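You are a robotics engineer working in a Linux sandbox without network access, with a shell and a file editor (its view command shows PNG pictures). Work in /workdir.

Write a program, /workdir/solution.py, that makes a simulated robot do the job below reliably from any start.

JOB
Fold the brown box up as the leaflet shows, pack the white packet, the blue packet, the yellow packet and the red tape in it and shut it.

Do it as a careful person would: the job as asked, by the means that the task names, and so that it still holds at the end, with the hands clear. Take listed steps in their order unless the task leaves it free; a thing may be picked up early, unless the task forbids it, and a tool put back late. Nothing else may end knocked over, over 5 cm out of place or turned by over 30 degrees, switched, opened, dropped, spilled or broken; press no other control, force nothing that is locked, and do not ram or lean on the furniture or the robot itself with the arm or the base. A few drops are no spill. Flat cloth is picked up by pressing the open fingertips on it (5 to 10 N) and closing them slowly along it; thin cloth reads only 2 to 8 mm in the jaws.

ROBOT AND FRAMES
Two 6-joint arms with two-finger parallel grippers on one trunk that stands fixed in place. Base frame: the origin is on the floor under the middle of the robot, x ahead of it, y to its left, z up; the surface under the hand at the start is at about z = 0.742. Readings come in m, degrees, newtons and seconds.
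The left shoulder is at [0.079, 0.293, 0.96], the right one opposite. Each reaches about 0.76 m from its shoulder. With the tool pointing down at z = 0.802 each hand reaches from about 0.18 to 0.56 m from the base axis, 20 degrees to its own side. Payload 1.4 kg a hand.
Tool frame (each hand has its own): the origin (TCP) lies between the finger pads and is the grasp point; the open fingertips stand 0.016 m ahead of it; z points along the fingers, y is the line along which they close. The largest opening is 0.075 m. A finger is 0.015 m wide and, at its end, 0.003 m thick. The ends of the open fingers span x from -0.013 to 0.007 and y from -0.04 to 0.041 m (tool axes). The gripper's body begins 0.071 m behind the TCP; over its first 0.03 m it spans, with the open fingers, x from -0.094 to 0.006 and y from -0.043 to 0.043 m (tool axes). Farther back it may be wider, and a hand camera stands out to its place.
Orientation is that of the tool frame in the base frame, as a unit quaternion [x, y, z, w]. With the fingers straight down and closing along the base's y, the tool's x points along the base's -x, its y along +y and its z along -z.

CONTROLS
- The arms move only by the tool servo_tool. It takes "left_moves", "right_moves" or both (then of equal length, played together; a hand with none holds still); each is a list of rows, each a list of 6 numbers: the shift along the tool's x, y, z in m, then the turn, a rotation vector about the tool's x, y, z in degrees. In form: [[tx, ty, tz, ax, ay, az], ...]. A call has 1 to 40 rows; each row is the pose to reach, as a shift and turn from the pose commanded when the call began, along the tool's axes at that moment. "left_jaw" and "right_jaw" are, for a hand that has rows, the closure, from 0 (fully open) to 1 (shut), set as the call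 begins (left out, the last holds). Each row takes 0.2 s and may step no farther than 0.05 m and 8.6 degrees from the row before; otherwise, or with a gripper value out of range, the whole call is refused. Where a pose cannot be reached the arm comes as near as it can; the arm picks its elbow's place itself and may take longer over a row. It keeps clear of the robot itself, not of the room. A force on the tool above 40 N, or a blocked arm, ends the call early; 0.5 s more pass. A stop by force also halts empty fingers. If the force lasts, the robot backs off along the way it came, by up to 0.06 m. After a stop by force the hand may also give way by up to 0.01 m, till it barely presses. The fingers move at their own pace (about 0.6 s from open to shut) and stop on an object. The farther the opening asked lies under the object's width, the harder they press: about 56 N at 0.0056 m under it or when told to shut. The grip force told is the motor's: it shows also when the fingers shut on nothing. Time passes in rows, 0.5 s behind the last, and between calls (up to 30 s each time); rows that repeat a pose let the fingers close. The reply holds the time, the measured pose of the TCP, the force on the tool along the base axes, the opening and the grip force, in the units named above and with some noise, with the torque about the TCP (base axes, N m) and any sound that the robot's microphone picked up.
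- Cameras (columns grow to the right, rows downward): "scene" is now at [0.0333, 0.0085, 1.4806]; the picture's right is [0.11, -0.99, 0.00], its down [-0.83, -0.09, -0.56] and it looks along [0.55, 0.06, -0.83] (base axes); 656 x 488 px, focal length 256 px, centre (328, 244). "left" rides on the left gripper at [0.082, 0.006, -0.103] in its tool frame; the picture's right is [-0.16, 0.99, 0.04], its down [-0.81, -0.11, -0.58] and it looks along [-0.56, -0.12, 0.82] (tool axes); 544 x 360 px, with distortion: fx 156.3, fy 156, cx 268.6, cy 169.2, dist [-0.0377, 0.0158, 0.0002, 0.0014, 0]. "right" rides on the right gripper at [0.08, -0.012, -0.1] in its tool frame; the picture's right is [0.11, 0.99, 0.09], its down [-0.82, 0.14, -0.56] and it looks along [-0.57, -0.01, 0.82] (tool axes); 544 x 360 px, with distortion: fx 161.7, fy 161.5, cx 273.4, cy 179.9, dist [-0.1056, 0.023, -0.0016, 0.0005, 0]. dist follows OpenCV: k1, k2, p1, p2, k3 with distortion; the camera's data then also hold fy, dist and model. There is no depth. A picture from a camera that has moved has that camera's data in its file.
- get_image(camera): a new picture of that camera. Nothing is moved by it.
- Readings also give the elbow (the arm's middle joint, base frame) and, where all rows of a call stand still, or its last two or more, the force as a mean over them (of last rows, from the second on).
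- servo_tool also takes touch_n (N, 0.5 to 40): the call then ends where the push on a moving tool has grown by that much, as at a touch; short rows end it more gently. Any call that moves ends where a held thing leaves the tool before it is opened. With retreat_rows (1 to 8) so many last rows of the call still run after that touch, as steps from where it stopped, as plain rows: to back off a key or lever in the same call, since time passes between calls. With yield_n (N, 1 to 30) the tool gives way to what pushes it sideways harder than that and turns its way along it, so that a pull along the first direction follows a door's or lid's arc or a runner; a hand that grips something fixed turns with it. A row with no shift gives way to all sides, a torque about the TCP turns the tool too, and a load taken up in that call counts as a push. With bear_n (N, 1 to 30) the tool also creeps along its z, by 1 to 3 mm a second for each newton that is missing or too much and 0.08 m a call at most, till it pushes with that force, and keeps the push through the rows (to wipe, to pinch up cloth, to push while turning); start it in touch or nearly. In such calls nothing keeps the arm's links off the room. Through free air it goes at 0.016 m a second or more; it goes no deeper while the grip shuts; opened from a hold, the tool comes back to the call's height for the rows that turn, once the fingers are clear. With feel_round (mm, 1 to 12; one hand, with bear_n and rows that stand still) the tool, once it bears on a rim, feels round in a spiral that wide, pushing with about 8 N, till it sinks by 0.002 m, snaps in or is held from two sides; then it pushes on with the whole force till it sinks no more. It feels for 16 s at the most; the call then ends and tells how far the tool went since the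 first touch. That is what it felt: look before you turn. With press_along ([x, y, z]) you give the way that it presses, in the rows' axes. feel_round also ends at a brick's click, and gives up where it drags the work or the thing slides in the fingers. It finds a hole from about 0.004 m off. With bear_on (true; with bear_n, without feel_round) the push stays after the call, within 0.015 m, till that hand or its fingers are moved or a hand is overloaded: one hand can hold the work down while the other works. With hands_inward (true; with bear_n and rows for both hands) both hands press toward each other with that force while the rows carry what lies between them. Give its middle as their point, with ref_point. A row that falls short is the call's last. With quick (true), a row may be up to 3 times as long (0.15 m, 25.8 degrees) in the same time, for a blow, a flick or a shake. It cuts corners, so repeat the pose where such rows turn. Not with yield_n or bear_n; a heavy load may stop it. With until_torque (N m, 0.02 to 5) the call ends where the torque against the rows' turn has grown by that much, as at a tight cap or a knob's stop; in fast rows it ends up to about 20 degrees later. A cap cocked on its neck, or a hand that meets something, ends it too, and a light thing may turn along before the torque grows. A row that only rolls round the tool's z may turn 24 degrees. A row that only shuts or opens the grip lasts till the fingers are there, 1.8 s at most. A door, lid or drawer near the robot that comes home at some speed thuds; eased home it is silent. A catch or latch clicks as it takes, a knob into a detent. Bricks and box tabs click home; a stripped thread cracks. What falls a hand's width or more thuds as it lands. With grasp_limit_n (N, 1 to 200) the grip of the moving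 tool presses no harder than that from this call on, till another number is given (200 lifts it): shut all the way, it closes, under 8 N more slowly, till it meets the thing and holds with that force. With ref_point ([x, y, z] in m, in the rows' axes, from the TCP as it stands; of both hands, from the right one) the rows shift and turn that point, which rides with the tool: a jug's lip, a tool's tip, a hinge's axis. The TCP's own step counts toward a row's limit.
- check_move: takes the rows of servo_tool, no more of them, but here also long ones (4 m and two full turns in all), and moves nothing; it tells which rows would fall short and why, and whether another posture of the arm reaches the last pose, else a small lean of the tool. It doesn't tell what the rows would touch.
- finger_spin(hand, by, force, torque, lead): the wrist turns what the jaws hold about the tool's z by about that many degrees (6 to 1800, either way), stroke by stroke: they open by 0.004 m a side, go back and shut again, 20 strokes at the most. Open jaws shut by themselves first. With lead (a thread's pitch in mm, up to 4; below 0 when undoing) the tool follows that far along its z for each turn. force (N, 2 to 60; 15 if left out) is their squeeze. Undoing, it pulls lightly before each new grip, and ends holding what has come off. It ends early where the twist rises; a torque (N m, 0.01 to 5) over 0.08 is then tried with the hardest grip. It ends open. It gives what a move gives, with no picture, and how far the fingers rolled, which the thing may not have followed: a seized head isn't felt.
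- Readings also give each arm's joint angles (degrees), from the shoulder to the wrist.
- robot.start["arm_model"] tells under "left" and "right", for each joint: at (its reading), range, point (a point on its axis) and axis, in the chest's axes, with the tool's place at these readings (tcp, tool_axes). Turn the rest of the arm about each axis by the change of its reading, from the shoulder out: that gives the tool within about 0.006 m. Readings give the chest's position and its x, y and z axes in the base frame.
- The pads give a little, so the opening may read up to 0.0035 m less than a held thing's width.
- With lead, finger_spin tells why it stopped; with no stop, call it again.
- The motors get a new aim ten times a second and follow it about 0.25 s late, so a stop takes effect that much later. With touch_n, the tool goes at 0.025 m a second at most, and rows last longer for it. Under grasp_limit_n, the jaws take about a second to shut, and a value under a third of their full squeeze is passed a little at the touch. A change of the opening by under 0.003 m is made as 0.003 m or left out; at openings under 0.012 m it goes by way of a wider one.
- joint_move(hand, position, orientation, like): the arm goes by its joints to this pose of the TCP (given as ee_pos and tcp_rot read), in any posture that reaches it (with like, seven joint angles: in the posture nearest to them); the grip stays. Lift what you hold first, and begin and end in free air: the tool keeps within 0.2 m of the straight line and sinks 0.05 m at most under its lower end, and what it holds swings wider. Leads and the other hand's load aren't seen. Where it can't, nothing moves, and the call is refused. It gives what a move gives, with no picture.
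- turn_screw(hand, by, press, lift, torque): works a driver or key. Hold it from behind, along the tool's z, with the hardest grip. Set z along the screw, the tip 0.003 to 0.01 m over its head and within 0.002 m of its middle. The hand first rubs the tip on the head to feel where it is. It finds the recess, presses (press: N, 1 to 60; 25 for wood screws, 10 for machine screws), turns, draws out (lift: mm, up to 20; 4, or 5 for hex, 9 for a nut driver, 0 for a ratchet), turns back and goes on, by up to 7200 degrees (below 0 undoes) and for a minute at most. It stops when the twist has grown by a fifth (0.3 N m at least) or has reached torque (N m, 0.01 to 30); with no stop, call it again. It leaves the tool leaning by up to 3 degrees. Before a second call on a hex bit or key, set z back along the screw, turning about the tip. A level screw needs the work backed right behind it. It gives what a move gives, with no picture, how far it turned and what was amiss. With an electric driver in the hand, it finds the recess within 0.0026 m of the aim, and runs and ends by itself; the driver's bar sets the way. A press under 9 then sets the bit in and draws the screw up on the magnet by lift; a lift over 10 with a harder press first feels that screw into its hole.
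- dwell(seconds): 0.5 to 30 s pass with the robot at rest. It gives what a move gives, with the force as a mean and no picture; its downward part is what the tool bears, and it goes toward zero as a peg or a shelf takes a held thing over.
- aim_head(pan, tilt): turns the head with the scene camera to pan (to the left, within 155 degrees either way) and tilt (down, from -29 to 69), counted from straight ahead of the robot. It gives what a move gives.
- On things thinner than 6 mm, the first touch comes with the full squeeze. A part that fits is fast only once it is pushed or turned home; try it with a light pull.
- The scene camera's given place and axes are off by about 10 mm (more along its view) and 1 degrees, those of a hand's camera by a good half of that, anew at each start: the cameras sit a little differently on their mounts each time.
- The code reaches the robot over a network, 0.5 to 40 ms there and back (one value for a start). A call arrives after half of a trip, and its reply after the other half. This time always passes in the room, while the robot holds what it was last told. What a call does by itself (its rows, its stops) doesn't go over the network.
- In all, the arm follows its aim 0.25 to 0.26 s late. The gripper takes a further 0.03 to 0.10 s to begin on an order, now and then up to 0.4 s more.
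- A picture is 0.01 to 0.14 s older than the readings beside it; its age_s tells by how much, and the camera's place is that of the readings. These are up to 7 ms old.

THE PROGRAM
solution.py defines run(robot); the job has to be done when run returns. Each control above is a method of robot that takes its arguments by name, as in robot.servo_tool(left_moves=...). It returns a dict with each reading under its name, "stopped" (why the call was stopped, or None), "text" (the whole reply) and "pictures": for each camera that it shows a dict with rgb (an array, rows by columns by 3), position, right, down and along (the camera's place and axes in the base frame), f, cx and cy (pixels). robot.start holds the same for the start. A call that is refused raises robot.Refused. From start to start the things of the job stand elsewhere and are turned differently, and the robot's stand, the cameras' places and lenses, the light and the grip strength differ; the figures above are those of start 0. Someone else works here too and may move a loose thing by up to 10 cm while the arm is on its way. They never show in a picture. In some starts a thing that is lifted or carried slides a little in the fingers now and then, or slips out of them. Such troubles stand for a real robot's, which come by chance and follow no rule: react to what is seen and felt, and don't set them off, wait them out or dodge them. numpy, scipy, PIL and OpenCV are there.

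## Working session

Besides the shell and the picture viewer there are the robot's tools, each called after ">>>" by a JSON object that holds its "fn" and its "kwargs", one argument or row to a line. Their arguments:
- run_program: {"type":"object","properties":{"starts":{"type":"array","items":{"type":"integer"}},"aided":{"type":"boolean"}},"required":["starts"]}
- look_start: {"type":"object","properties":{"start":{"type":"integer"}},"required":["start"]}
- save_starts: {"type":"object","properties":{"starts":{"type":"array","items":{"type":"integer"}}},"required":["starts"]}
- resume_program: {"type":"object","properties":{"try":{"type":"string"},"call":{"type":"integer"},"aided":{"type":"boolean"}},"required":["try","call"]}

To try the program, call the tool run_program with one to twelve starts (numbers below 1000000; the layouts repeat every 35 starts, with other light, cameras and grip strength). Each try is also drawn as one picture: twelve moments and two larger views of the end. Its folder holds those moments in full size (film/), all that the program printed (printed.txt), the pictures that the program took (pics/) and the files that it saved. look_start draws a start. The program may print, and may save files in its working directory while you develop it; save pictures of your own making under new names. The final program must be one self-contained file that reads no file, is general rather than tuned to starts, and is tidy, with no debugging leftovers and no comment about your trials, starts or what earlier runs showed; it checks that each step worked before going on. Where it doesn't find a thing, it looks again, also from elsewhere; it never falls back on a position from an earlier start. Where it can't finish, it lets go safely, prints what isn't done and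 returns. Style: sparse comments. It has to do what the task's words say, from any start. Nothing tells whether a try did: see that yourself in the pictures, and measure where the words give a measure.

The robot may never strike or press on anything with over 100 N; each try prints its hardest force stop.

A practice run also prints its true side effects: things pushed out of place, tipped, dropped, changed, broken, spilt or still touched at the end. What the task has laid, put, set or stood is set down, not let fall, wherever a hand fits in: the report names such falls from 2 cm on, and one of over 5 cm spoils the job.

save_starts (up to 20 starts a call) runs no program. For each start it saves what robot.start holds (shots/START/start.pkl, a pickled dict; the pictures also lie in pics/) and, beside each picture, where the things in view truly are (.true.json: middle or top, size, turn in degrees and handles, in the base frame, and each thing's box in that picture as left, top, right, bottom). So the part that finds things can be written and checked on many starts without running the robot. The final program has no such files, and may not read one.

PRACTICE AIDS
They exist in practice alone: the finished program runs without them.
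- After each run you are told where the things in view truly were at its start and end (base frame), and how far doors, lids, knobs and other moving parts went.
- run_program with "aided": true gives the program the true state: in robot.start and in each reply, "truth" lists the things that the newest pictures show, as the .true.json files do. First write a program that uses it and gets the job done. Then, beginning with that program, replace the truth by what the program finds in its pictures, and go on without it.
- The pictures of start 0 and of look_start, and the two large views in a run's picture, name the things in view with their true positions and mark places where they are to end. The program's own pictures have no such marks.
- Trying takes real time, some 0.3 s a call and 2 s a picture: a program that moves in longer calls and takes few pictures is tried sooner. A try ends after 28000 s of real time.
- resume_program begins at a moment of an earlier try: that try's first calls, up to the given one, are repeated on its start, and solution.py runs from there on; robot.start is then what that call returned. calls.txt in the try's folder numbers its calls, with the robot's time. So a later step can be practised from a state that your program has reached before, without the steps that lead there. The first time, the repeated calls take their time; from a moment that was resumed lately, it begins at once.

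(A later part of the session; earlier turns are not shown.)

```bash
cd /workdir/dev; cat rig0.py plan.py survey.py
```

```text
from vis0 import *

# ---------------------------------------------------------------- robot

SEEN_FINGER = np.array([[3, 0, 0], [-4, 0, 0], [3, 3, 0], [-4, 3, 0], [8, 0, -70], [8, 34, -70], [-35, 0, -70], [-35, 28, -70], [5, 5, -90], [-60, 0, -90]]) * MM
SEEN_PALM = np.array([[x, y, z] for x in (-94, 8) for y in (-48, 48) for z in (-85, -125)]) * MM


class Rig:
    def __init__(self, robot):
        self.robot = robot
        start = robot.start
        self.arms = [Arm(name, start["arm_model"][name], start["chest position"]) for name in ("left", "right")]
        self.left, self.right = self.arms
        self.head = np.eye(4)
        self.note(start)
        for arm in self.arms:
            arm.aim = arm.goal = arm.read
            arm.bracket = invert(arm.read) @ View(start["pictures"][arm.name]).given

    def note(self, reply):
        for arm in self.arms:
            axes = Rotation.from_quat(reply[arm.name + "_tcp_rot"]).as_matrix()
            arm.read = frame(reply[arm.name + "_ee_pos"], axes) @ TIP
            arm.opening, arm.force = reply[arm.name + "_opening"], np.array(reply[arm.name + "_wrist_force"])
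        return reply

    def shape(self, arm, pose, opening):
        angles = arm.solve(pose)[0]
        return Shape(arm, angles, opening, arm.base(angles))

    def look(self, arm=None):
        name = arm.name if arm else "scene"
        view = View(self.robot.get_image(camera=name)["pictures"][name])
        if arm:
            angles = arm.inverse(view.given @ invert(arm.bracket))[0]
            view.arm, view.angles = arm, angles + arm.sag(angles) - SAG * arm.torques(angles, arm.push)
        view.pose = view.placed(self.head)
        for other in self.arms:
            if other is arm:
                finger = SEEN_FINGER + EY * arm.opening / 2
                for body in (SEEN_PALM, finger, finger * [1, -1, 1]):
                    view.hide(apply(invert(arm.bracket @ arm.mount), body))
            else:
                for body in self.shape(other, other.pose, other.opening).bodies():
                    view.hide(apply(invert(view.pose), body))
        return view

    def jump(self, arm, pose):
        tcp = arm.forward(arm.motors(pose)[0]) @ invert(TIP)
        self.note(self.robot.joint_move(hand=arm.name, position=tcp[:3, 3].tolist(),
                                        orientation=Rotation.from_matrix(tcp[:3, :3]).as_quat().tolist()))
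        arm.aim, arm.goal = tcp @ TIP, pose

    def send(self, rows, jaws=None, **options):
        """Plays rows of motor-side poses."""
        count = max(len(r) for r in rows.values())
        rows = {arm: r + [r[-1]] * (count - len(r)) for arm, r in rows.items()}
        for first in range(0, count, 40):
            call = dict(options)
            for arm, poses in rows.items():
                steps = [TIP @ invert(arm.aim) @ pose @ invert(TIP) for pose in poses[first:first + 40]]
                call[arm.name + "_moves"] = [[*map(float, s[:3, 3]), *map(float, turn_vector(s[:3, :3]))] for s in steps]
                if jaws and arm in jaws:
                    call[arm.name + "_jaw"] = float(np.clip(1 - jaws[arm] / 0.075, 0, 1))
            reply = self.note(self.robot.servo_tool(**call))
            short = reply["stopped"] or "out of reach" in reply["text"]
            for arm, poses in rows.items():
                arm.aim = poses[first:first + 40][-1]
            for arm in self.arms if reply["stopped"] else rows if short else ():
                arm.aim, arm.goal, arm.push = arm.read, arm.pose, np.zeros(6)
            self.robot.moved(self, {a: p[first:first + 40] for a, p in rows.items()}, reply)  #D
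            if short:
                break
        return reply

    def move(self, paths, speed=0.08, jaws=None, wait=0, **options):
        """Moves the fingertips in straight lines. A path's entry is a pose, or a pose with the force to push with."""
        paths = {arm: [(arm.goal, arm.push)] + [w if isinstance(w, tuple) else (w, np.zeros(6))
                                                for w in (p if isinstance(p, list) else [p])] for arm, p in paths.items()}
        rows, last = {arm: [] for arm in paths}, {arm: arm.motors(arm.goal)[0] for arm in paths}
        for k in range(1, max(map(len, paths.values()))):
            legs = {arm: (*p[min(k - 1, len(p) - 1)], *p[min(k, len(p) - 1)]) for arm, p in paths.items()}
            count = int(1 + max(max(gap(a, b)[0] / (0.2 * speed), gap(a, b)[1] / 7 + np.linalg.norm(f - g) / 4)
                                for a, f, b, g in legs.values()))
            for arm, (a, f, b, g) in legs.items():
                for share in np.arange(1, count + 1) / count:
                    arm.goal, arm.push = blend(a, b, share), f + share * (g - f)
                    angles, give = arm.motors(arm.goal, arm.push)
                    arm.lead, last[arm] = np.clip(arm.lead + 2 * (angles - last[arm]), -FRICTION, FRICTION), angles
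                    rows[arm].append(arm.forward(angles + give + arm.lead))
        return self.send({arm: r + r[-1:] * wait for arm, r in rows.items()}, jaws, **options)

    def swing(self, arm, pose, route=(), opening=None):
        """Moves by the joints, through the postures of a route."""
        stops = [arm.inverse(arm.aim)[0], *(angles - arm.offsets for angles in route), arm.motors(pose)[0]]
        arm.goal, arm.push, arm.lead = pose, np.zeros(6), np.clip(stops[-1] - stops[-2], -FRICTION, FRICTION)
        stops[-1], rows = stops[-1] + arm.lead, []
        for a, b in zip(stops, stops[1:]):
            for count in range(1, 200):
                poses = [arm.forward(angles) for angles in np.linspace(a, b, count + 1)]
                if all(np.all(np.less(gap(p, q), (0.035, 8))) for p, q in zip(poses, poses[1:])):
                    break
            rows += poses[1:] + poses[-1:]
        return self.send({arm: rows}, None if opening is None else {arm: opening})

    def settle(self, arm, pose, within=0.001, tries=3):
        for _ in range(tries):
            miss = pose[:3, 3] - arm.pose[:3, 3]
            if np.linalg.norm(miss) < within:
                break
            self.move({arm: frame(miss) @ arm.goal}, wait=1)

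    def parked(self, arm):
        side = 1 if arm is self.left else -1
        return frame([0.2, 0.52 * side, 1.0], turn(UP * 55 * side) @ DOWN)
from rig0 import *

# ---------------------------------------------------------------- planning


class Stance:
    """A hand's pose with its opening and the force and torque that it is to push with."""

    def __init__(self, pose, opening=0.0, push=np.zeros(6)):
        self.pose, self.opening, self.push = pose, opening, push

    def shifted(self, shift):
        return Stance(frame(shift) @ self.pose, self.opening)

    def backed(self, distance):
        return self.shifted(-distance * self.pose[:3, 2])


class Straddle:
    """Stances with the jaws across a crease. Places are (out, up) in mm from the crease."""

    def __init__(self, arm, hinge, along, flip, lean):
        self.arm, self.along, self.flip, self.lean = arm, along, flip, lean
        self.hinge = hinge @ frame(along * MM * EX)

    def at(self, inner, tilt, opening, press=0.0, share=0.0, moment=0.0):
        """The inner fingertip at a place; the press acts that share of the way to the outer one."""
        axes = turn(tilt * EX)
        across = axes[:, 1] * opening * MM
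        middle = np.r_[0, inner] * MM + across / 2 + axes[:, 2] * 7.5 * MM * abs(sind(self.lean))
        pose = self.hinge @ frame(middle, axes @ turn(self.lean * EY) @ turn(self.flip * UP) @ DOWN)
        torque = np.cross(self.hinge[:3, :3] @ across * (share - 0.5), -press * UP) + moment * self.hinge[:3, 0]
        return Stance(pose, opening * MM, np.r_[-press * UP, torque])

    def on(self, box, name):
        """The same way of holding, taken from a panel as it stands."""
        return Straddle(self.arm, box.frames[name] @ PANELS[name].hinge, self.along, self.flip, self.lean)

    def around(self, angle, radius, opening=0.0, press=0.0, moment=0.0):
        """The fingers to both sides of the panel at an angle."""
        inner = turn(angle * EX) @ [0, radius, opening / 2]
        return self.at(inner[1:], angle - 90, opening, press, 0.5, moment)


class Poke:
    """Stances of the shut fingers, leaning out from the shoulder, against the card."""

    EDGES = np.vstack([np.linspace(FINGER[k], FINGER[k + 4], 25) * [1, sign, 1] for k in (1, 3) for sign in (1, -1)])

    def __init__(self, arm, place, lean, roll, bank=0):
        heading = np.degrees(np.arctan2(*(place - arm.points[0])[1::-1]))
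        self.arm, self.lean, self.roll, self.bank = arm, lean, roll, bank
        self.axes = turn(heading * UP) @ turn(-lean * EY) @ turn(bank * EX) @ turn(roll * UP) @ DOWN

    def against(self, box, name, point, side, force=0.0, palm=False, opening=0.0):
        """At a point (mm, in the hinge's frame) of a panel's inner (1) or outer (-1) face."""
        panel, face = PANELS[name], box.frames[name]
        axes = face[:3, :3].T @ self.axes
        tip = apply(panel.hinge, np.r_[point, 0] * MM)
        tip = tip - np.sign(self.axes[2, 1]) * axes[:, 1] * opening / 2
        hand = np.vstack([self.EDGES, *[KNUCKLE, KNUCKLE * [1, -1, 1]] * palm])
        edges = (tip + np.vstack([hand + np.sign(hand) * EY * opening / 2, *[PALM] * palm]) @ axes.T) / MM
        sunk = np.max(-side * edges[panel.outside(edges) < 0, 2]) + CARD / 2
        return Stance(frame(apply(face, tip + side * sunk * MM * UP), self.axes), opening, np.r_[-side * force * face[:3, 2], 0, 0, 0])

    def behind(self, box, name, along, overlap, force=0.0):
        """At a panel's outer face, reaching that many mm past its free edge, or as far as the table allows."""
        face = box.frames[name] @ PANELS[name].hinge
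        ends = self.EDGES.reshape(4, -1, 3)[:, [0, -1]] @ self.axes.T @ face[:3, :3]
        tip, root = ends[np.argmax(ends[:, 0] @ np.cross(self.axes[:, 2] @ face[:3, :3], EX))]
        flank = unit((root - tip) * [0, 1, 1])
        if flank[2] < 0:
            tip, flank = ends[np.argmax(ends[:, 0, 2]), 0], EY
        edge = np.array([along, PANELS[name].length, -CARD / 2]) * MM - tip
        height, rise = apply(face, edge)[2] - box.pose[2, 3] - 0.002 - 0.0075 * abs(self.axes[2, 0]), face[2, :3] @ flank
        place = apply(face, edge - flank * min(overlap * MM, height / max(rise, 0.01)))
        return Stance(frame(place, self.axes), 0, np.r_[force * face[:3, 2], 0, 0, 0])


class Planner(Rig):
    def other(self, arm):
        return self.left if arm is self.right else self.right

    def room(self, arm, angles, opening, cloud, touched, others):
        """How free a posture is: under 0 it is barred, from 1 on it is roomy."""
        shape = Shape(arm, angles, opening, arm.base(angles))
        rooms = {"plate": shape.from_trunk() - 0.02, "leaflet": shape.distance(self.leaflet) - 0.012,
                 "table": min(shape.corners[8:, 2].min(), (shape.balls[:, 2] - shape.RADII).min()) - self.table - 0.006,
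                 "arm": min(map(shape.from_arm, others)) - 0.025, "things": 2 * (shape.distance(cloud) - 0.003),
                 "touched": 2 * (shape.distance(touched, fingers=False) - 0.003)}
        self.why = min(rooms, key=rooms.get)
        return min(rooms.values()) / 0.015

    def ease(self, arm, steps, touched, others, floor=0.0):
        """The least room over steps, each a stance with the box as it then is."""
        least, postures = 1.0, []
        for stance, _ in steps:
            angles, margin = arm.solve(stance.pose)
            if np.any(stance.push):
                margin = min(margin, arm.margin(sum(arm.motors(stance.pose, stance.push))))
            if postures and abs(angles[5] - postures[-1][5]) > 120:
                margin = -99
            least = min(least, (margin - 1) / 8)
            postures.append(angles)
            if least < floor:
                self.why = "reach"
                return least
        for angles, (stance, box) in zip(postures, steps):
            if np.any(stance.push):
                self.why = 'virtual'
                least = min(least, Shape(arm, sum(arm.motors(stance.pose, stance.push)), stance.opening).from_trunk() / 0.015 - 1)
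                if least < floor:
                    break
            cloud = np.vstack([self.clutter(touched), box.cloud(set(PANELS) - set(touched))])
            least = min(least, self.room(arm, angles, stance.opening, cloud, box.cloud(set(PANELS) & set(touched)), others))
            if least < floor:
                break
        return least

    def choose(self, options, steps, touched=(), arm=None, beside=None):
        """The best of (cost, way) options, or None; steps(way) tells what each would go through."""
        best, lowest, whys = None, np.inf, []
        others = {other: [self.shape(other, stance.pose, stance.opening) for stance in beside or [Stance(self.parked(other))]] for other in self.arms}
        for cost, way in sorted((option for option in options if arm in (None, option[1].arm)), key=lambda option: option[0]):
            if cost - 1 >= lowest:
                break
            floor = max(0.0, cost - lowest)
            ease = self.ease(way.arm, steps(way), touched, others[self.other(way.arm)], floor)
            whys.append(self.why)
            if ease >= floor:
                best, lowest = way, cost - ease
        log('  choose', {w: whys.count(w) for w in set(whys)}, '%.2f' % lowest, best and (best.arm.name, [(k, round(v)) for k, v in vars(best).items() if isinstance(v,(int,float))]))
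        return best

    def travel(self, arm, stance):
        """Takes a hand through free air to a stance."""
        start, end = arm.solve(arm.goal)[0], arm.solve(stance.pose)[0]
        cloud, other = np.vstack([self.clutter(), self.box.cloud()]), self.shape(self.other(arm), self.other(arm).goal, self.other(arm).opening)
        opening = max(arm.opening, stance.opening or 0)

        def room(angles):
            tips = apply(arm.base(angles) @ arm.forward(angles), [[0, -opening / 2, 0], [0, opening / 2, 0]])
            return min(self.room(arm, angles, opening, cloud, cloud[:0], [other]), (tips[:, 2].min() - self.table) / 0.015)

        def raised(pose, height):
            place = np.r_[pose[:2, 3], max(pose[2, 3], self.table + height)]
            return np.clip(arm.solve(frame(place, pose[:3, :3]))[0], *(arm.range + [10, -10]).T)

        def drawn_in(angles, posture):
            return np.r_[angles[0], posture, angles[5]]

        routes = [[]] + [[raised(arm.goal, h), raised(stance.pose, h)] for h in (0.1, 0.15, 0.22)]
        routes += [[route[0], drawn_in(start, posture), drawn_in(end, posture), route[1]]
                   for posture in ([15, 95, 65, 90], [-10, 105, 50, 90], [-20, 85, 50, 90]) for route in routes[1:3]]
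        ends, best = (room(start), room(end)), (-np.inf, None)
        for route in routes:
            stops = [start, *route, end]
            path = np.vstack([np.linspace(a, b, int(np.max(np.abs(b - a) / [2, 2, 2, 5, 5, 8])) + 2) for a, b in zip(stops, stops[1:])])
            away = [np.max(np.abs(path - angles) / [4, 4, 4, 10, 10, 20], 1) for angles in (start, end)]
            wanted = np.minimum(1.5, np.minimum(ends[0] + away[0] / 2, ends[1] + away[1] / 2) - 0.3)
            lack = min(room(angles) - want for angles, want in zip(path, wanted))
            best = max(best, (lack, route), key=lambda found: found[0])
            if lack >= 0:
                break
        if best[0] < 0: log('  travel lacks', best[0], len(best[1]))
        if best[0] < -1.6:
            raise Failed(f"the {arm.name} arm has no free way")
        self.swing(arm, stance.pose, best[1], stance.opening)
        if np.abs(arm.inverse(arm.read)[0] - arm.motors(stance.pose)[0]).max() > 0.8:
            log('  resync', arm.inverse(arm.read)[0] - arm.motors(stance.pose)[0])
            self.jump(arm, stance.pose)

    def park(self, *arms):
        for arm in arms:
            if gap(arm.goal, self.parked(arm))[0] > 0.02:
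                self.travel(arm, Stance(self.parked(arm), None))

    def go(self, arm, *stances, **options):
        """Goes through stances. Card that gives way between the jaws is reported as lost, which is no reason to stop."""
        jaws = options.pop("jaws", {arm: stances[-1].opening})
        for path in (stances, stances[-1:], stances[-1:]):
            reply = self.move({arm: [(s.pose, s.push) for s in path]}, jaws=jaws, **options)
            if "held thing" not in (reply["stopped"] or ""):
                break
        return reply

    def insist(self, arm, stances, most, **options):
        """Goes through stances against a load, pushing with as much as it takes up to a limit."""
        for stance in stances:
            push = arm.push + 0.7 * arm.lack()
            self.go(arm, Stance(stance.pose, stance.opening, push * min(1, most / np.linalg.norm(push))), **options)
            self.say('insist %s' % (arm.push[:3] @ self.box.pose[:3, :3]), arm)
from plan import *

# ---------------------------------------------------------------- looking


class Watcher(Planner):
    def survey_poses(self, arm):
        """Poses that show the blank to the hand's camera with the joints set as differently as may be."""
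        random, found, box = np.random.default_rng(0), [], self.box.pose
        edge = apply(box, rim(OUTLINE, 15)[0] * MM)
        others = [self.shape(self.other(arm), self.parked(self.other(arm)), 0.075)]
        for tries in range(8000):
            place = apply(box, random.uniform([-0.1, -0.3, 0.09], [0.18, 0.3, 0.18]))
            heading = np.degrees(np.arctan2(*(place - arm.points[0])[1::-1]))
            pitch, lean, roll = random.uniform([-55, -40, -95], [15, 40, 95])
            pose = frame(place, turn(heading * UP) @ turn(pitch * EY) @ turn(lean * EX) @ turn(roll * UP) @ DOWN)
            seen = apply(invert(pose @ arm.bracket), edge)
            x, y = (seen[:, :2] / np.maximum(seen[:, 2:], 1e-3)).T
            if np.mean((np.abs(x) < 1.5) & (y > -0.95) & (y < np.where(np.abs(x) > 0.9, 0.8, 0))) < 0.62 - tries / 50000:
                continue
            angles, margin = arm.inverse(pose)
            if margin > 6 and self.room(arm, angles, 0.075, edge, edge, others) > 1.3:
                found.append((angles / [20, 25, 30, 25, 25, 60], pose))
            if len(found) == 80:
                break
        chosen = found[:1]
        while len(chosen) < min(7, len(found)):
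            chosen.append(max(found, key=lambda f: min(np.linalg.norm(f[0] - c[0]) for c in chosen)))
        return [pose for _, pose in sorted(chosen, key=lambda c: c[0][5])]

    def survey(self):
        """Finds the blank and uses it as a target to calibrate the arms and cameras."""
        for arm in self.arms:
            self.jump(arm, arm.forward(np.r_[arm.inverse(arm.read)[0][0], arm.inverse(self.parked(arm))[0][1:]]))
            self.jump(arm, self.parked(arm))
        self.robot.aim_head(pan=-15, tilt=60)
        views = [self.look()]
        box, score = search_blank(views[0], 0.7435)
        self.box, self.table = Carton(box), box[2, 3]
        self.leaflet = apply(box, [[-0.15 - 0.4 * z, y, z] for y in np.arange(-0.3, 0.45, 0.02) for z in np.arange(0, 0.28, 0.02)])
        for arm in self.arms:
            for pose in self.survey_poses(arm):
                self.travel(arm, Stance(pose, 0.075))
                views.append(self.look(arm))
            self.park(arm)
        for reaches in ((30, 25, 16, 10, 6, 3, 2), (12, 6, 3, 2, 2)):
            traced = [(view, trace_blank(view, box, reaches if view.arm else (5, 3, 2))) for view in views]
            self.head, box, misses, x = calibrate(self.arms, box, [t for t in traced if t[1]])
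            for view in views:
                view.pose = view.placed(self.head)
        self.box, self.table = Carton(box), box[2, 3] - CARD / 2 * MM
        for arm in self.arms:
            arm.goal = arm.pose
        log('survey %.2f' % score, ''.join('01'[t[1] is not None] for t in traced), np.abs(misses).max(1), '\n', x[:18], '\n', x[18:36], '\n', x[36:42], box[:3, 3] * 1000, turn_vector(box[:3, :3]))  #D
        return views
```

```bash
cd /workdir/dev; cat fold.py
```

```text
from survey import *

# ---------------------------------------------------------------- folding


def family(name):
    """A panel with those that hang on it."""
    return {name}.union(*(family(child) for child, panel in PANELS.items() if panel.parent == name))


class Folder(Watcher):
    def straddles(self, name, places, leans=(0,)):
        return [(abs(lean) / 60 + abs(along) / 400, Straddle(arm, self.box.crease(name)[0], along, flip, lean))
                for arm in self.arms for along in places for flip in (0, 180) for lean in leans]

    def tilted(self, name, places, tilts, leans=(0,)):
        options = []
        for tilt in tilts:
            for cost, way in self.straddles(name, places, leans):
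                way.tilt = tilt
                options.append((cost + (tilts[0] - tilt) / 25, way))
        return options

    def land(self, arm, stance, height):
        """Comes down with the fingertips from that high above and lets the push build up."""
        self.travel(arm, stance.backed(height))
        self.go(arm, stance.backed(0.005))
        self.settle(arm, arm.goal)
        self.go(arm, Stance(stance.pose, stance.opening, stance.push / 8), stance, speed=0.03, wait=1)

    def stroke(self, name, places, held):
        """Bends a panel on, to the held angle at most: one fingertip pins the card behind the crease, the other takes the panel along."""
        length, angle = PANELS[name].length, self.box.angles[name]
        pin = (-min(length + 7, 67 - length * cosd(angle)), CARD / 2)
        held = min(held, 50 - 2.5 * pin[0])
        depth = CARD / 2 - np.dot([sind(held), -cosd(held)], pin)
        low, share, press = (-2.5, 0.15, 26) if angle < 5 else (0, 0, 26 if angle < 50 else 20)

        def end(way):
            if held < 90 + way.tilt:
                return way.tilt, length * cosd(held - way.tilt) - pin[0] * cosd(way.tilt)
            width = max(depth / sind(180 - held + way.tilt), -pin[0] - 24)
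            return np.degrees(np.arcsin(depth / width)) + held - 180, width

        def steps(way):
            return [(way.at(pin, low, 75).backed(0.06), self.box), (way.at(pin, low, 75, press, share), self.box)] + \
                [(way.at(pin, way.tilt, width, press), self.box.bent({name: bend}))
                 for width, bend in ((60, angle + way.tilt), (end(way)[1], held))[:1 + (angle > 20)]]

        way = self.choose(self.tilted(name, places, (30, 26, 22), (0,) if angle < 5 else (0, -12, 12, -24, 24)), steps,
                          {name, PANELS[name].parent})
        arm, (last, narrowest) = way.arm, end(way)
        self.park(self.other(arm))
        self.land(arm, steps(way)[1][0], 0.025 + length * sind(angle) * MM); self.say('press', way)
        width = length * cosd(angle) - pin[0]
        self.go(arm, way.at(pin, low, width, press, share), jaws={arm: (width - 10) * MM}, grasp_limit_n=11, wait=6); self.say('squeeze', way)
        for tilt in [way.tilt / 2] + [way.tilt] * 7:
            width = arm.opening / MM
            self.go(arm, way.at(pin, tilt, max(width - 6, narrowest), press, -0.02, 0.003 * tilt),
                    jaws={arm: max(width - 11, narrowest) * MM}, wait=1); self.say('tilt', way)
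            if tilt == way.tilt and (angle < 12 or not narrowest + 1.5 < arm.opening / MM < width - 1.5):
                break
        width = arm.opening / MM
        tilt = last if width < narrowest + 3 else tilt
        self.go(arm, way.at(pin, tilt, width, press, 0.3 * (tilt < way.tilt), 0.1), jaws=None)
        self.robot.dwell(seconds=7); self.look(arm); self.say('held', way)
        for share, force in ((0.15, 12), (0.5, 6), (1, 2)):
            self.go(arm, way.at(pin, tilt * (1 - share), width + share * (75 - width), force), grasp_limit_n=200)
        self.go(arm, way.at(pin, 0, 75).backed(0.075)); self.say('off', way)

    def push_round(self, name, places, held, spots, force=0.0):
        """Pushes a panel that has been started round its crease."""
        angle = self.box.angles[name]

        def step(way, bend, force=0.0):
            box = self.box.bent({name: bend})
            return way.behind(box, name, way.point[0], 14, force), box

        def steps(way):
            start = step(way, max(angle - 10, 12))[0].shifted(0.012 * self.box.crease(name)[0][:3, 1])
            return [(start.shifted(0.05 * UP), self.box), (start, self.box)] + [step(way, bend, 3) for bend in np.linspace(angle, held, 5)]

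        options = [option for along in places for option in self.pokes(name, (along, PANELS[name].length), (0, 15, 30, 42))]
        way = self.choose(options, steps, family(name), self.right)
        arm = way.arm
        self.park(arm)
        above = self.pin(self.other(arm), spots, [stance for stance, _ in steps(way)], 18)
        self.travel(arm, steps(way)[0][0])
        self.go(arm, steps(way)[1][0]); self.say('start', arm)
        bends = np.linspace(angle - 5, held, 25)
        for part in np.array_split(bends, 5):
            self.go(arm, *[step(way, bend, min(3.3, (bend - angle + 5) / 4))[0] for bend in part]); self.say('round %.0f' % part[-1], arm)
        self.go(arm, step(way, held, 3.3 + force)[0])
        self.robot.dwell(seconds=7); self.look(arm); self.say('held', arm)
        back = [step(way, bend)[0] for bend in np.linspace(held, 0.45 * held, 10)[1:]]
        self.go(arm, *back, back[-1].shifted(0.045 * UP)); self.say('off', arm)
        self.go(self.other(arm), above)
        self.park(self.other(arm))

    def pokes(self, name, point, leans=(15, 0, 30, 42), rolls=(0, -45, 45, -90, 90), banks=(0,)):
        place, options = apply(self.box.frames[name] @ PANELS[name].hinge, np.r_[point, 0] * MM), []
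        for arm, lean, roll, bank in product(self.arms, leans, rolls, banks):
            way = Poke(arm, place, lean, roll, bank)
            way.name, way.point = name, point
            options.append((abs(lean - leans[0]) / 60 + abs(roll) / 400 + abs(bank) / 60, way))
        return options

    def pin(self, arm, spots, beside, force=8):
        """Holds the box down at one of the spots. Gives the stance to leave by."""
        def steps(way):
            stance = way.against(self.box, way.name, way.point, 1, force)
            return [(stance.backed(0.08), self.box), (stance, self.box)]

        options = [option for name, point in spots for option in self.pokes(name, point, banks=(0, -20, 20, -35, 35))]
        way = self.choose(options, steps, {name for name, _ in spots}, arm, beside)
        (above, _), (stance, _) = steps(way)
        self.land(arm, stance, 0.08)
        return above

    def fold_ear(self, name, held):
        """Pushes an ear round its crease."""
        angle = self.box.angles[name]

        def step(way, bend, force=0.0):
            box = self.box.bent({name: bend})
            return way.against(box, name, way.point, -1, force), box

        def steps(way):
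            path = [step(way, bend) for bend in np.linspace(angle - 15, held, 6)]
            return [(path[0][0].shifted(0.045 * UP), self.box)] + path

        arm = self.left if "front" in name else self.right
        hinge = self.box.crease(name)[0]
        options = [(cost + max(0, 1 + 2 * way.axes[:, 0] @ hinge[:3, 1]), way) for cost, way in self.pokes(name, (-3 * np.sign(hinge[2, 0]), 46))]
        way = self.choose(options, steps, {name}, arm)
        spots = [("lid", (x, y)) for x in (0, -35, 35) for y in (110, 50)] if arm is self.left else [("front wall", (x, 25)) for x in (0, -35, 35)]
        self.park(arm)
        above = self.pin(self.other(arm), spots, [stance for stance, _ in steps(way)])
        self.travel(arm, steps(way)[0][0])
        self.go(arm, steps(way)[1][0]); self.say('pinch', arm)
        self.go(arm, *[step(way, bend, bend / 120)[0] for bend in np.linspace(angle - 15, held, 24)[1:]])
        self.robot.dwell(seconds=7); self.look(arm); self.say('held', arm)
        back = [step(way, bend)[0] for bend in np.linspace(held, 0.45 * held, 10)[1:]]
        self.go(arm, *back, back[-1].shifted(0.045 * UP)); self.say('off', arm)
        self.go(self.other(arm), above)
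        self.park(self.other(arm))

    def raise_front(self):
        """Pinches the inner wall and draws the front wall up by it."""
        def bent(wall, fold):
            return self.box.bent({"front wall": wall, "wall top": fold / 3, "inner wall": fold * 2 / 3})

        def steps(way):
            boxes = [self.box] + [bent(*angles) for angles in ((10, 55), (22, 53), (35, 48), (48, 42), (60, 38), (70, 35))]
            grip = way.on(self.box, "inner wall").around(0, 30, 30)
            return [(grip.backed(0.035), self.box), (grip, self.box)] + [(way.on(box, "inner wall").around(0, 30), box) for box in boxes]

        way = self.choose(self.straddles("inner wall", (0, -30, 30), (0, -15, 15, -30, 30)), steps, family("front wall"), self.left)
        arm, path = way.arm, [stance for stance, _ in steps(way)]
        self.park(arm)
        above = self.pin(self.right, [("floor", (0, y)) for y in (30, 45, 60)], path, 18)
        self.travel(arm, path[0])
        self.go(arm, path[1])
        self.settle(arm, arm.goal)
        self.go(arm, path[2], wait=2); self.say('pinch', way)
        self.go(arm, *path[3:], speed=0.04)
        self.robot.dwell(seconds=7); self.say('held', way)
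        rest = way.on(bent(35, 40), "inner wall")
        self.go(arm, rest.around(0, 30)); self.say('back', way)
        self.go(arm, rest.around(0, 31, 40), wait=2); self.say('open', way)
        self.go(arm, rest.around(0, 75, 40)); self.say('off', way)
        self.go(self.right, above)

    def roll_front(self):
        """One finger stands the front wall up and irons the inner wall down, the other backs the wall from outside."""
        hinge, names = self.box.crease("front wall")[0], ("front wall", "wall top", "inner wall")
        wall, top, inner = (self.box.angles[name] for name in names)
        keys = np.array([(wall - 20, top, inner, 14, 30), (wall, top, inner, 14, 30), (90, 20, 38, 14, 14), (90, 45, 48, 17, 14),
                         (90, 88, 55, 36, 8), (90, 90, 90, 36, 1.5)])
        rows = np.vstack([keys[:1]] + [np.linspace(a, b, count + 1)[1:] for a, b, count in zip(keys, keys[1:], (1, 4, 6, 9, 4))])

        def step(way, row):
            box = self.box.bent(dict(zip(names, row)))
            tip = apply(invert(hinge) @ box.frames["inner wall"] @ PANELS["inner wall"].hinge, np.array([0, row[3], -CARD / 2]) * MM)[1:] / MM
            tilt = np.interp(row[1] + row[2], (110, 175), (-25, 0))
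            return way.at(tip, tilt, max(row[4] - tip[0], 35 * (row[1] < 25)) / cosd(tilt)), box

        def steps(way):
            return [step(way, row) for row in rows]

        way = self.choose(self.straddles("front wall", (0,), (0, -15, 15, -30, 30, -40, 40)), steps, family("front wall"), self.left)
        arm, stances = way.arm, [stance for stance, _ in steps(way)]
        self.travel(arm, stances[0])
        above = self.pin(self.right, [("floor", (0, y)) for y in (45, 60, 75)], stances, 22)
        self.insist(arm, stances[1:], 14, speed=0.04, grasp_limit_n=200)
        stance = stances[-1]
        self.go(arm, stance, jaws={arm: 0}, wait=10); self.say('squeeze', way)
        self.go(arm, Stance(stance.pose, 0.03).backed(0.001), wait=3); self.say('open', way)
        self.go(arm, Stance(stance.pose, 0.03).backed(0.07)); self.say('off', way); self.look(self.right)
        self.go(self.right, above)

    def raise_back(self):
        """Pinches a wing and draws the back wall up by the taut lid."""
        def steps(way):
            def grip(bend, opening=0.0, pull=0.0):
                box = self.box.bent({"back wall": bend})
                pose = way.on(box, way.name).around(0, 14, opening).pose
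                return Stance(pose, opening * MM, np.r_[box.frames["lid"][:3, :3] @ [0, pull, pull / 4], 0, 0, 0]), box
            rest = 0.5 * way.tilt
            return [(grip(0, 30)[0].shifted(0.05 * UP), self.box), grip(0, 30), grip(0)] + \
                [grip(bend, 0, 4) for bend in np.linspace(0, way.tilt, 7)[1:]] + [grip(0.75 * way.tilt), grip(rest), grip(rest, 30),
                (grip(rest, 30)[0].backed(0.07), grip(rest)[1])]

        options = []
        for name in ("right wing", "left wing"):
            for cost, way in self.tilted(name, (0,), (80, 70, 60, 50), (-35, 35, -25, 25)):
                way.name = name
                options.append((cost, way))
        spots = [("floor", (x, y)) for x in (0, -40, 40) for y in (0, 30)]
        beside = [Poke(self.left, self.box.pose[:3, 3], 25, 0).against(self.box, "floor", (0, 0), 1)]
        way = self.choose(options, steps, {"right wing", "left wing"}, self.right, beside)
        arm, path = way.arm, [stance for stance, _ in steps(way)]
        self.park(arm)
        above = self.pin(self.left, spots, path, 18)
        self.travel(arm, path[0])
        self.go(arm, path[1])
        self.go(arm, path[2], wait=3); self.say('pinch', arm)
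        for s in path[3:9]:
            self.go(arm, s); self.say('up', arm)
        self.robot.dwell(seconds=7); self.say('held', arm)
        self.go(arm, *path[9:11])
        self.go(arm, path[11], wait=2)
        self.go(arm, path[12]); self.say('off', arm)
        self.box = steps(way)[-1][1]
        self.go(self.left, above)

    def pack(self, name, place, size, slot):
        """Takes a thing by two of its sides and sets it down in the box."""
        class Way: pass
        def steps(way):
            axes = place[:3, :3] @ turn(way.yaw * UP) @ turn(-way.lean * EY) @ DOWN
            grip = frame(place[:3, 3] + 0.011 * UP + axes[:, 2] * 0.006, axes)
            width = size[1 - way.yaw // 90 % 2]
            motion = self.box.pose @ frame(np.r_[slot, CARD / 2] * MM, turn(way.spin * UP)) @ invert(place)
            way.motion = motion
            wide, loose = Stance(grip, 0.075), Stance(motion @ grip, width + 0.008)
            return [(s, self.box) for s in (wide.shifted(0.05 * UP), wide, Stance(grip, width).shifted(0.08 * UP), Stance(loose.pose, width).shifted(0.08 * UP), loose, loose.shifted(0.08 * UP))]
        options = []
        for yaw, lean, spin in product((0, 90, 180, 270), (0, 15, 30, 42), (0, 90, 180, 270)):
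            way = Way(); way.arm, way.yaw, way.lean, way.spin = self.left, yaw, lean, spin
            options.append((lean / 60 + 0.3 * (yaw // 90 % 2), way))
        way = self.choose(options, steps, {name, "floor"})
        arm, path = way.arm, [stance for stance, _ in steps(way)]
        self.travel(arm, path[0])
        self.go(arm, path[1])
        self.go(arm, path[1], jaws={arm: 0}, grasp_limit_n=9, wait=6); self.say('grip', arm)
        self.go(arm, path[2], path[3], jaws=None); self.say('over', arm)
        self.go(arm, path[4], jaws=None, speed=0.05, wait=1); self.say('down', arm)
        self.go(arm, path[4], wait=3, grasp_limit_n=200)
        self.go(arm, path[5]); self.say('off', arm)
        self.things[name] = apply(way.motion, self.things[name])

    def shut(self):
        """Pushes the lid up and over, with a finger of the other hand as a stop before the box."""
        def bent(bend):
            return self.box.bent({"back wall": min(bend, 90), "lid": max(bend - 90, 0)})

        def stop(way):
            stance = Stance(frame(apply(self.box.pose, [0, -0.104, -0.0005]), way.axes), 0, np.r_[-12 * UP, 0, 0, 0])
            return [(stance.shifted(0.07 * UP), self.box)] + [(stance, bent(bend)) for bend in (130, 150, 170)]

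        def step(way, bend, force=0.0):
            box = bent(bend)
            stance = way.against(box, "lid", way.point, -1, force, True)
            stance.push[:3] += 0.5 * force * np.clip((bend - 135) / 20, -1, 1) * box.frames["lid"][:3, 1]
            return stance, box

        start = self.box.angles["back wall"] + self.box.angles["lid"]
        def steps(way):
            return [step(way, bend) for bend in np.linspace(start - 10, 180, 8)]

        def ways(arm, tilts, point):
            options = []
            for tilt, lean, flip in product(tilts, (0, -15, 15, -30, 30), (0, 180)):
                way = Poke(arm, self.box.pose[:3, 3], lean, flip, tilt)
                way.axes, way.point = self.box.pose[:3, :3] @ turn(tilt * EX) @ turn(lean * EY) @ turn(flip * UP) @ DOWN, point
                options.append((abs(lean) / 60 + abs(tilt - tilts[0]) / 40, way))
            return options

        block = self.choose(ways(self.left, (35, 42, 28), None), stop, {"front wall", "floor"})
        edge = lambda way: [(way.behind(bent(bend), "lid", 0, 25), bent(bend)) for bend in np.linspace(start - 12, 112, 9)]
        first = self.choose(ways(self.right, (-30, -40, -20), None), edge, family("back wall"), None, [stop(block)[1][0]])
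        self.park(self.right)
        self.land(self.left, stop(block)[1][0], 0.07)
        arm = self.right
        self.travel(arm, edge(first)[0][0])
        for s, _ in edge(first):
            self.go(arm, s); self.say('edge', arm)
        self.robot.dwell(seconds=7); self.look(self.left)
        self.go(arm, *[s for s, _ in edge(first)[::-1]]); self.sync()
        start = self.box.angles["back wall"] + self.box.angles["lid"]
        way = self.choose(ways(self.right, (-38, -45, -30), (0, 50)), lambda way: [(s, bent(185)) if b.angles['lid'] < 30 else (s, b) for s, b in steps(way)], family("back wall"), None, [stop(block)[1][0]])
        self.travel(arm, steps(way)[0][0].shifted(0.03 * self.box.pose[:3, 1]))
        for part in np.array_split(np.linspace(start - 10, 182, 36), 12):
            self.go(arm, *[step(way, bend, np.interp(bend, (80, 105), (0.3, 3.3)))[0] for bend in part]); self.say('round %.0f' % part[-1], arm)
        self.look(self.left)
        for force in (6, 10, 16):
            self.go(arm, step(way, 180, force)[0], wait=10); self.say('press', arm)
        self.robot.dwell(seconds=10); self.look(self.left); save(self,'shut')
        self.go(arm, step(way, 180)[0], step(way, 180)[0].shifted(0.05 * UP), speed=0.02); self.say('off', arm); self.look(self.left)
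```

```bash
cd /workdir/dev; cat dbg.py x1.py x5.py x6.py t11.py show.py mont.py build.py
```

```text
from fold import *
import pickle, os, re
np.set_printoptions(precision=1, suppress=True, linewidth=220)
def log(*a):
    with open('log.txt', 'a') as f: print(*a, file=f)
SHORT={'right side':'Rs','left side':'Ls','right front ear':'RFe','left front ear':'LFe','right back ear':'RBe','left back ear':'LBe','front wall':'fw','wall top':'top','inner wall':'in','back wall':'bw','lid':'lid','right lid wing':'Rw','left lid wing':'Lw','lid flap':'flap'}
STRICT=True
class Spy:
    def __init__(self, robot, calls=0):
        self.r, self.calls, self.start, self.Refused, self.truth, self.track = robot, calls, robot.start, robot.Refused, robot.start.get('truth'), []
        self.known={}
    def __getattr__(self, name):
        def call(**k):
            self.calls += 1
            reply = getattr(self.r, name)(**k)
            self.truth = reply.get('truth')
            self.known.update({t['name']:t for t in self.truth or []})
            extra = [l for l in reply['text'].split('\n') if not re.match(r'(left|right)(_| joints)|time_s|chest|head|taken|stops so far|stopped in', l)]
            if extra or reply['stopped']: log('  #', self.calls, name, (reply['stopped'] or '')[:175], extra)
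            if name == 'get_image':
                os.makedirs('my', exist_ok=True); cv2.imwrite(f'my/{self.calls:03d}_{k["camera"]}.png', reply['pictures'][k['camera']]['rgb'][:, :, ::-1])
            return reply
        return call
    def moved(self, rig, rows, reply):
        for a, p in rows.items():
            self.track.append((self.calls, a.name, np.array([a.inverse(x)[0] for x in p]), a.inverse(a.read)[0], a.force))
        pickle.dump(self.track, open('track.pkl', 'wb'))
        if STRICT and 'out of reach' in reply['text']: raise SystemExit
    def state(self):
        out = []
        for t in self.truth or []:
            if t['name'] == 'brown box': out.insert(0, "box%.0f,%.0f,%.0f/%.0f/%.0f"%(*np.array(t['centre'])*1000,t['yaw'],t['tilt']))
            elif t['name'][10:] in SHORT and 'now' in t: out.append(f"{SHORT[t['name'][10:]]}={t['now']:.0f}")
        return ' '.join(out[:1] + sorted(o for o in out[1:]))
def save(rig, name):
    robot, rig.robot = rig.robot, None
    pickle.dump((robot.calls, {**{k: v for k, v in rig.__dict__.items() if k not in ('arms', 'left', 'right','say')},'box':(rig.box.pose,rig.box.angles)}, [a.__dict__ for a in rig.arms]), open(name + '.pkl', 'wb'))
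    rig.robot = robot
    log('== saved', name, 'at call', robot.calls, robot.state())
def load(cls, robot, path):
    calls, d, arms = pickle.load(open('/workdir/runs/' + path + '.pkl', 'rb'))
    rig = cls.__new__(cls); rig.__dict__.update(d); rig.robot = Spy(robot, calls); rig.arms = []
    for a in arms:
        arm = Arm.__new__(Arm); arm.__dict__.update(a); rig.arms.append(arm)
        arm.push = np.r_[arm.push, 0, 0, 0][:6]; arm.range[2,0]=STRAIGHTEST
    rig.left, rig.right = rig.arms
    if not isinstance(rig.box,tuple): rig.table=rig.box[2,3]-.0015; rig.box=(rig.box,{})
    rig.box=Carton(*rig.box)
    return rig
LAST=set()
def tell(rig, what, *arms):
    global LAST
    B = invert(rig.box.pose); f=lambda v:','.join(f'{x:.0f}' for x in v); g=lambda v:','.join(f'{x:.1f}' for x in v)
    now=[w for w in rig.robot.state().replace('=-0','=0').split()]
    new=[w for w in now if w not in LAST and not (w.endswith('=0') and not any(l.startswith(w[:-1]) for l in LAST))]
    LAST={l for l in LAST if '=' in l and not any(l.split('=')[0]==w.split('=')[0] for w in now)}|set(now)
    log(f'{rig.robot.calls} {what}:', *[f"{a.name[0]} {g(apply(B, a.pose[:3,3])*1000)} e{f(B[:3,:3]@(a.pose-a.goal)[:3,3]*1000)} F{f(B[:3,:3]@a.force)}"+(f" o{a.opening*1000:.1f}" if a.opening>.0005 else '') for a in arms], '|', *new)

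def cheat(rig):
    angles=dict(rig.box.angles); pose=rig.box.pose; off=np.array([.0006,-.0031,0])
    for t in rig.robot.known.values():
        n=t['name'][10:].replace('lid ','')
        if n in angles and 'now' in t: angles[n]=t['now']
        if t['name']=='brown box': pose=frame(np.array([*t['centre'][:2],pose[2,3]])+off,turn(UP*(t['yaw']+.2)))
    rig.box=Carton(pose,angles)
def scene21(rig):
    rig.leaflet=np.array([[.57+.51*z+.02*(y+.13),y,rig.table+z] for y in np.arange(-.34,.09,.015) for z in np.arange(0,.27,.015)])
    rig.things={n:apply(frame([*c,rig.table],turn(UP*yaw)),corners(np.linspace(-.5,.5,7)*s[0],np.linspace(-.5,.5,6)*s[1],[.01,.021])) for n,c,s,yaw in
      (('white',(.472,.169),(.058,.046),78),('blue',(.594,.132),(.058,.042),65),('yellow',(.4,.219),(.055,.036),-19),('tape',(.324,.177),(.05,.05),0))}
class X(Folder):
    def clutter(self, but=()): return np.vstack([v for k,v in self.things.items() if k not in but])
    def say(self,w,way):
        if w.split()[0] in getattr(self,'quiet',()): return
        if isinstance(way,Arm): return tell(self,w,way)
        a=way.arm; f=apply(invert(way.hinge)@a.pose,[[0,a.opening/2,0],[0,-a.opening/2,0]])[:,1:]*1000
        tell(self,w+f" {f[np.argsort(f[:,0])].ravel()} r{way.hinge[:3,0]@turn_vector(a.pose[:3,:3]@a.goal[:3,:3].T):.1f}",a)
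    def sync(self):
        self.look(); cheat(self); tell(self,'sync')
def scene_truth(rig, truth=None):
    rig.things=getattr(rig,'things',{})
    for t in truth or rig.robot.truth:
        if t['name']=='box leaflet':
            P=frame([*t['centre'][:2],rig.table],turn(UP*(t['yaw']+90)))
            rig.leaflet=apply(P,[[-.095+.51*z,y,z] for y in np.arange(-.21,.22,.015) for z in np.arange(0,.27,.015)])
        elif t['name'].endswith('packet') or t['name']=='red tape':
            s=t['size']; rig.things[t['name']]=apply(frame([*t['centre'][:2],rig.table],turn(UP*t['yaw'])),corners(np.linspace(-.5,.5,7)*s[0],np.linspace(-.5,.5,6)*s[1],[.01,.021]))
def pack_view(v): return dict(rgb=v.rgb.astype(np.uint8),focal=v.focal,centre=v.centre,dist=v.dist,given=v.given,pose=v.pose,arm=v.arm and v.arm.name,angles=v.angles,hidden=np.packbits(v.hidden))
def unpack_view(d):
    v=View.__new__(View); v.__dict__.update(d); v.rgb=v.rgb.astype(np.float32); v.hidden=np.unpackbits(v.hidden).reshape(v.rgb.shape[:2]); return v
from dbg import *
def run(robot):
    global STRICT; STRICT=False
    rig=X(Spy(robot)); rig.things={'x':np.zeros((0,3))}
    views=rig.survey(); save(rig,'survey')
    pickle.dump(([pack_view(v) for v in views],rig.robot.known),open('views.pkl','wb'))
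from dbg import *
def run(robot):
    rig = self = load(X, robot, '067_start21/g'); rig.quiet=()
    B=self.box.pose; arm=self.right
    def ax(tilt,lean=0,flip=180): return B[:3,:3]@turn(tilt*EX)@turn(lean*EY)@turn(flip*UP)@DOWN
    pin=Stance(frame(apply(B,[0,-.045,.003]),ax(22)),0,np.r_[-16*UP,0,0,0])
    self.land(self.left,pin,.09); self.say('pin',self.left)
    def bent(b): return self.box.bent({'back wall':min(b-min(b/4,10),90),'lid':max(b-90,min(b/4,10))})
    way=Poke(arm,B[:3,3],0,0); way.axes=ax(-40)
    def step(b):
        s=way.against(bent(b),'lid',(0,np.interp(b,(10,25,50,80),(175,165,160,70))),-1,0,True)
        return s.shifted(max(0,self.table+.004-s.pose[2,3])*UP)
    s=step(3).shifted(.022*B[:3,1]); self.travel(arm,s.backed(.06)); self.go(arm,s,step(3),speed=.04); self.say('under',arm)
    for part in np.array_split(range(5,131,5),7): self.go(arm,*[step(b) for b in part]); self.say('up %d'%part[-1],arm)
    self.robot.dwell(seconds=7); self.look(); self.say('held',arm)
    self.go(arm,*[step(b) for b in range(125,45,-5)]); self.go(arm,step(50).backed(.05)); self.say('off',arm)
    self.go(self.left,pin.backed(.09)); self.park(self.right,self.left); self.sync(); save(rig,'g')
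    B=self.box.pose
    stop=Stance(frame(apply(B,[0,-.102,-.0005]),ax(35)),0,np.r_[-8*UP,0,0,0])
    self.land(self.left,stop,.07)
    way.axes=ax(-36)
    def bent(b,**k): return self.box.bent({'back wall':np.interp(b,(0,64,125),(0,45,90)),'lid':b-np.interp(b,(0,64,125),(0,45,90)),**k})
    def step(b,f=0): return way.against(bent(b),'lid',(0,np.interp(b,(50,80,150,180),(160,66,60,52))),-1,f,True,.066)
    self.travel(arm,step(45).backed(.05))
    for part in np.array_split(range(45,141,5),7):
        self.go(arm,*[step(b,np.interp(b,(78,135),(0,2))) for b in part],speed=.06); self.say('round %d'%part[-1],arm)
    self.look()
    self.go(self.left,stop.backed(.005),stop.backed(.07)); self.sync(); save(rig,'h')
from dbg import *
def run(robot):
    rig = self = load(X, robot, '068_start21/h'); rig.quiet=()
    B=self.box.pose; arm=self.right; L=self.left
    def ax(tilt,lean=0,flip=180): return B[:3,:3]@turn(tilt*EX)@turn(lean*EY)@turn(flip*UP)@DOWN
    way=Poke(arm,B[:3,3],0,0); way.axes=ax(-36)
    A=ax(25); up=A[:,1]*np.sign(A[2,1])
    def bent(l,a=55): return self.box.bent({'back wall':90,'lid':l,'flap':a})
    def lid(l,f=2):
        s=way.against(bent(l),'lid',(0,min(52/sind(l),61)),-1,f,True,.066); return s
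    def flap(l,a): return Stance(frame(apply(bent(l,a).frames['flap'],[0,.361,-.0015])+up*.0375,A),.075)
    def both(r,l,w,down=None):
        push=L.push+.8*L.lack(); push[2]=np.clip(push[2],-2,1)
        self.move({arm:[(r.pose,r.push-np.r_[push[:2],0,0,0,0])],L:[(l.pose,push)]},speed=.03,wait=1); tell(self,w+' %s'%(push[:3]@B[:3,:3]),arm,L)
    self.go(arm,lid(55),lid(60),lid(66),speed=.04); self.say('lid',arm)
    self.travel(L,flap(62,50).backed(.02)); self.go(L,flap(64,55))
    for a in (58,64,70,76,82,88,92,92):
        both(lid(64,0),flap(69,a),'flap %d'%a)
    self.look(L); self.look()
    for l in (72,75,77.5): both(lid(l-3,0),flap(l,92),'down %d'%l)
    for a in (95,98,101,104,107,110):
        both(lid(75,0),flap(77.5,a),'in %d'%a)
        if self.robot.known['brown box lid']['now']+self.robot.known['brown box back wall']['now']>167.2: break
    self.look(L)
    both(lid(79,5),flap(78,a),'deep')
    save(rig,'i')
    self.move({arm:[(lid(80).pose,lid(80,5).push)],L:[flap(78,a).shifted(-.008*B[:3,1]+.005*UP).pose]},speed=.03); tell(self,'away',arm,L)
    self.go(L,Stance(L.goal,.075).backed(.05))
    for l in (84,87,90): self.go(arm,lid(l,5),speed=.03); self.say('lid',arm)
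    self.go(arm,lid(90,12),wait=10); self.say('press',arm)
    self.go(arm,lid(90,0),lid(90,0).shifted(.004*B[:3,1]+.004*UP),lid(90,0).backed(.05),speed=.02); self.say('off',arm); self.look(L); self.look()
    for k in range(3): self.robot.dwell(seconds=30); tell(self,'wait')
from vis0 import *
import pickle, json
from mont import mont
import sys
ims=[]
for s in range(int(sys.argv[1]),int(sys.argv[2])):
    st=pickle.load(open(f'../shots/{s}/start.pkl','rb')); v=View(st['pictures']['scene'])
    T=json.load(open(f'../shots/{s}/pics/000_scene.true.json'))['things']
    z=[t for t in T if 'packet' in t['name']][0]['foot_top_z'][0]
    im,_=top_view(v,z,(0.1,0.95),(-0.75,0.5),.003); im=np.ascontiguousarray(np.clip(im*1.3,0,255)[::-1,::-1,::-1].astype(np.uint8))
    P=lambda x,y:(int((0.5-y)/.003),int((.95-x)/.003))
    for y in(-.293,.293): cv2.circle(im,P(.06,y),int(.52/.003),(0,255,255),1)
    cv2.circle(im,P(.06,.293),int(.67/.003),(255,255,0),1)
    cv2.putText(im,str(s),(2,22),0,.8,(0,0,255),2); ims.append(im)
mont(ims,4,'/workdir/view/a.png')
import sys,glob,cv2
sys.path.insert(0,'/workdir/dev')
from mont import mont
run=sorted(glob.glob(f'/workdir/runs/{sys.argv[1]}*'))[-1]; F=sorted(glob.glob(run+'/my/*.png'))
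if len(sys.argv)>2:
    if ':' in sys.argv[2]: a,b=map(int,sys.argv[2].split(':')); F=[f for f in F if a<=int(f.split('/')[-1][:3])<=b]
    else: F=[f for f in F if int(f.split('/')[-1][:3]) in map(int,sys.argv[2].split(','))]
if len(sys.argv)>3: F=[f for f in F if sys.argv[3] in f]
ims=[]
for f in F:
    im=cv2.imread(f)
    if 'scene' in f and im.shape[0]==488: im=cv2.resize(im[140:340,170:442],None,fx=2,fy=2,interpolation=cv2.INTER_CUBIC)
    elif im.shape[0]==360: im=im[:280].copy()
    cv2.putText(im,f.split('/')[-1][:-4],(2,14),0,.5,(0,255,255),1); ims.append(im)
ims and mont(ims,min(3,len(ims)),'/workdir/view/a.png')
import sys, cv2, numpy as np
def mont(ims, cols, out):
    h=max(i.shape[0] for i in ims); w=max(i.shape[1] for i in ims)
    rows=(len(ims)+cols-1)//cols
    M=np.zeros((rows*h,cols*w,3),np.uint8)
    for k,i in enumerate(ims):
        M[k//cols*h:k//cols*h+i.shape[0],k%cols*w:k%cols*w+i.shape[1]]=i
    cv2.imwrite(out,M)
import sys,re
out=[]
for f in sys.argv[1:]:
    t=open(f'/workdir/dev/{f}.py').read()
    t=re.sub(r'(?m)^from \w+ import \*\n','',t)
    out.append(t.strip('\n'))
open('/workdir/solution.py','w').write('\n\n\n'.join(out)+'\n')
```

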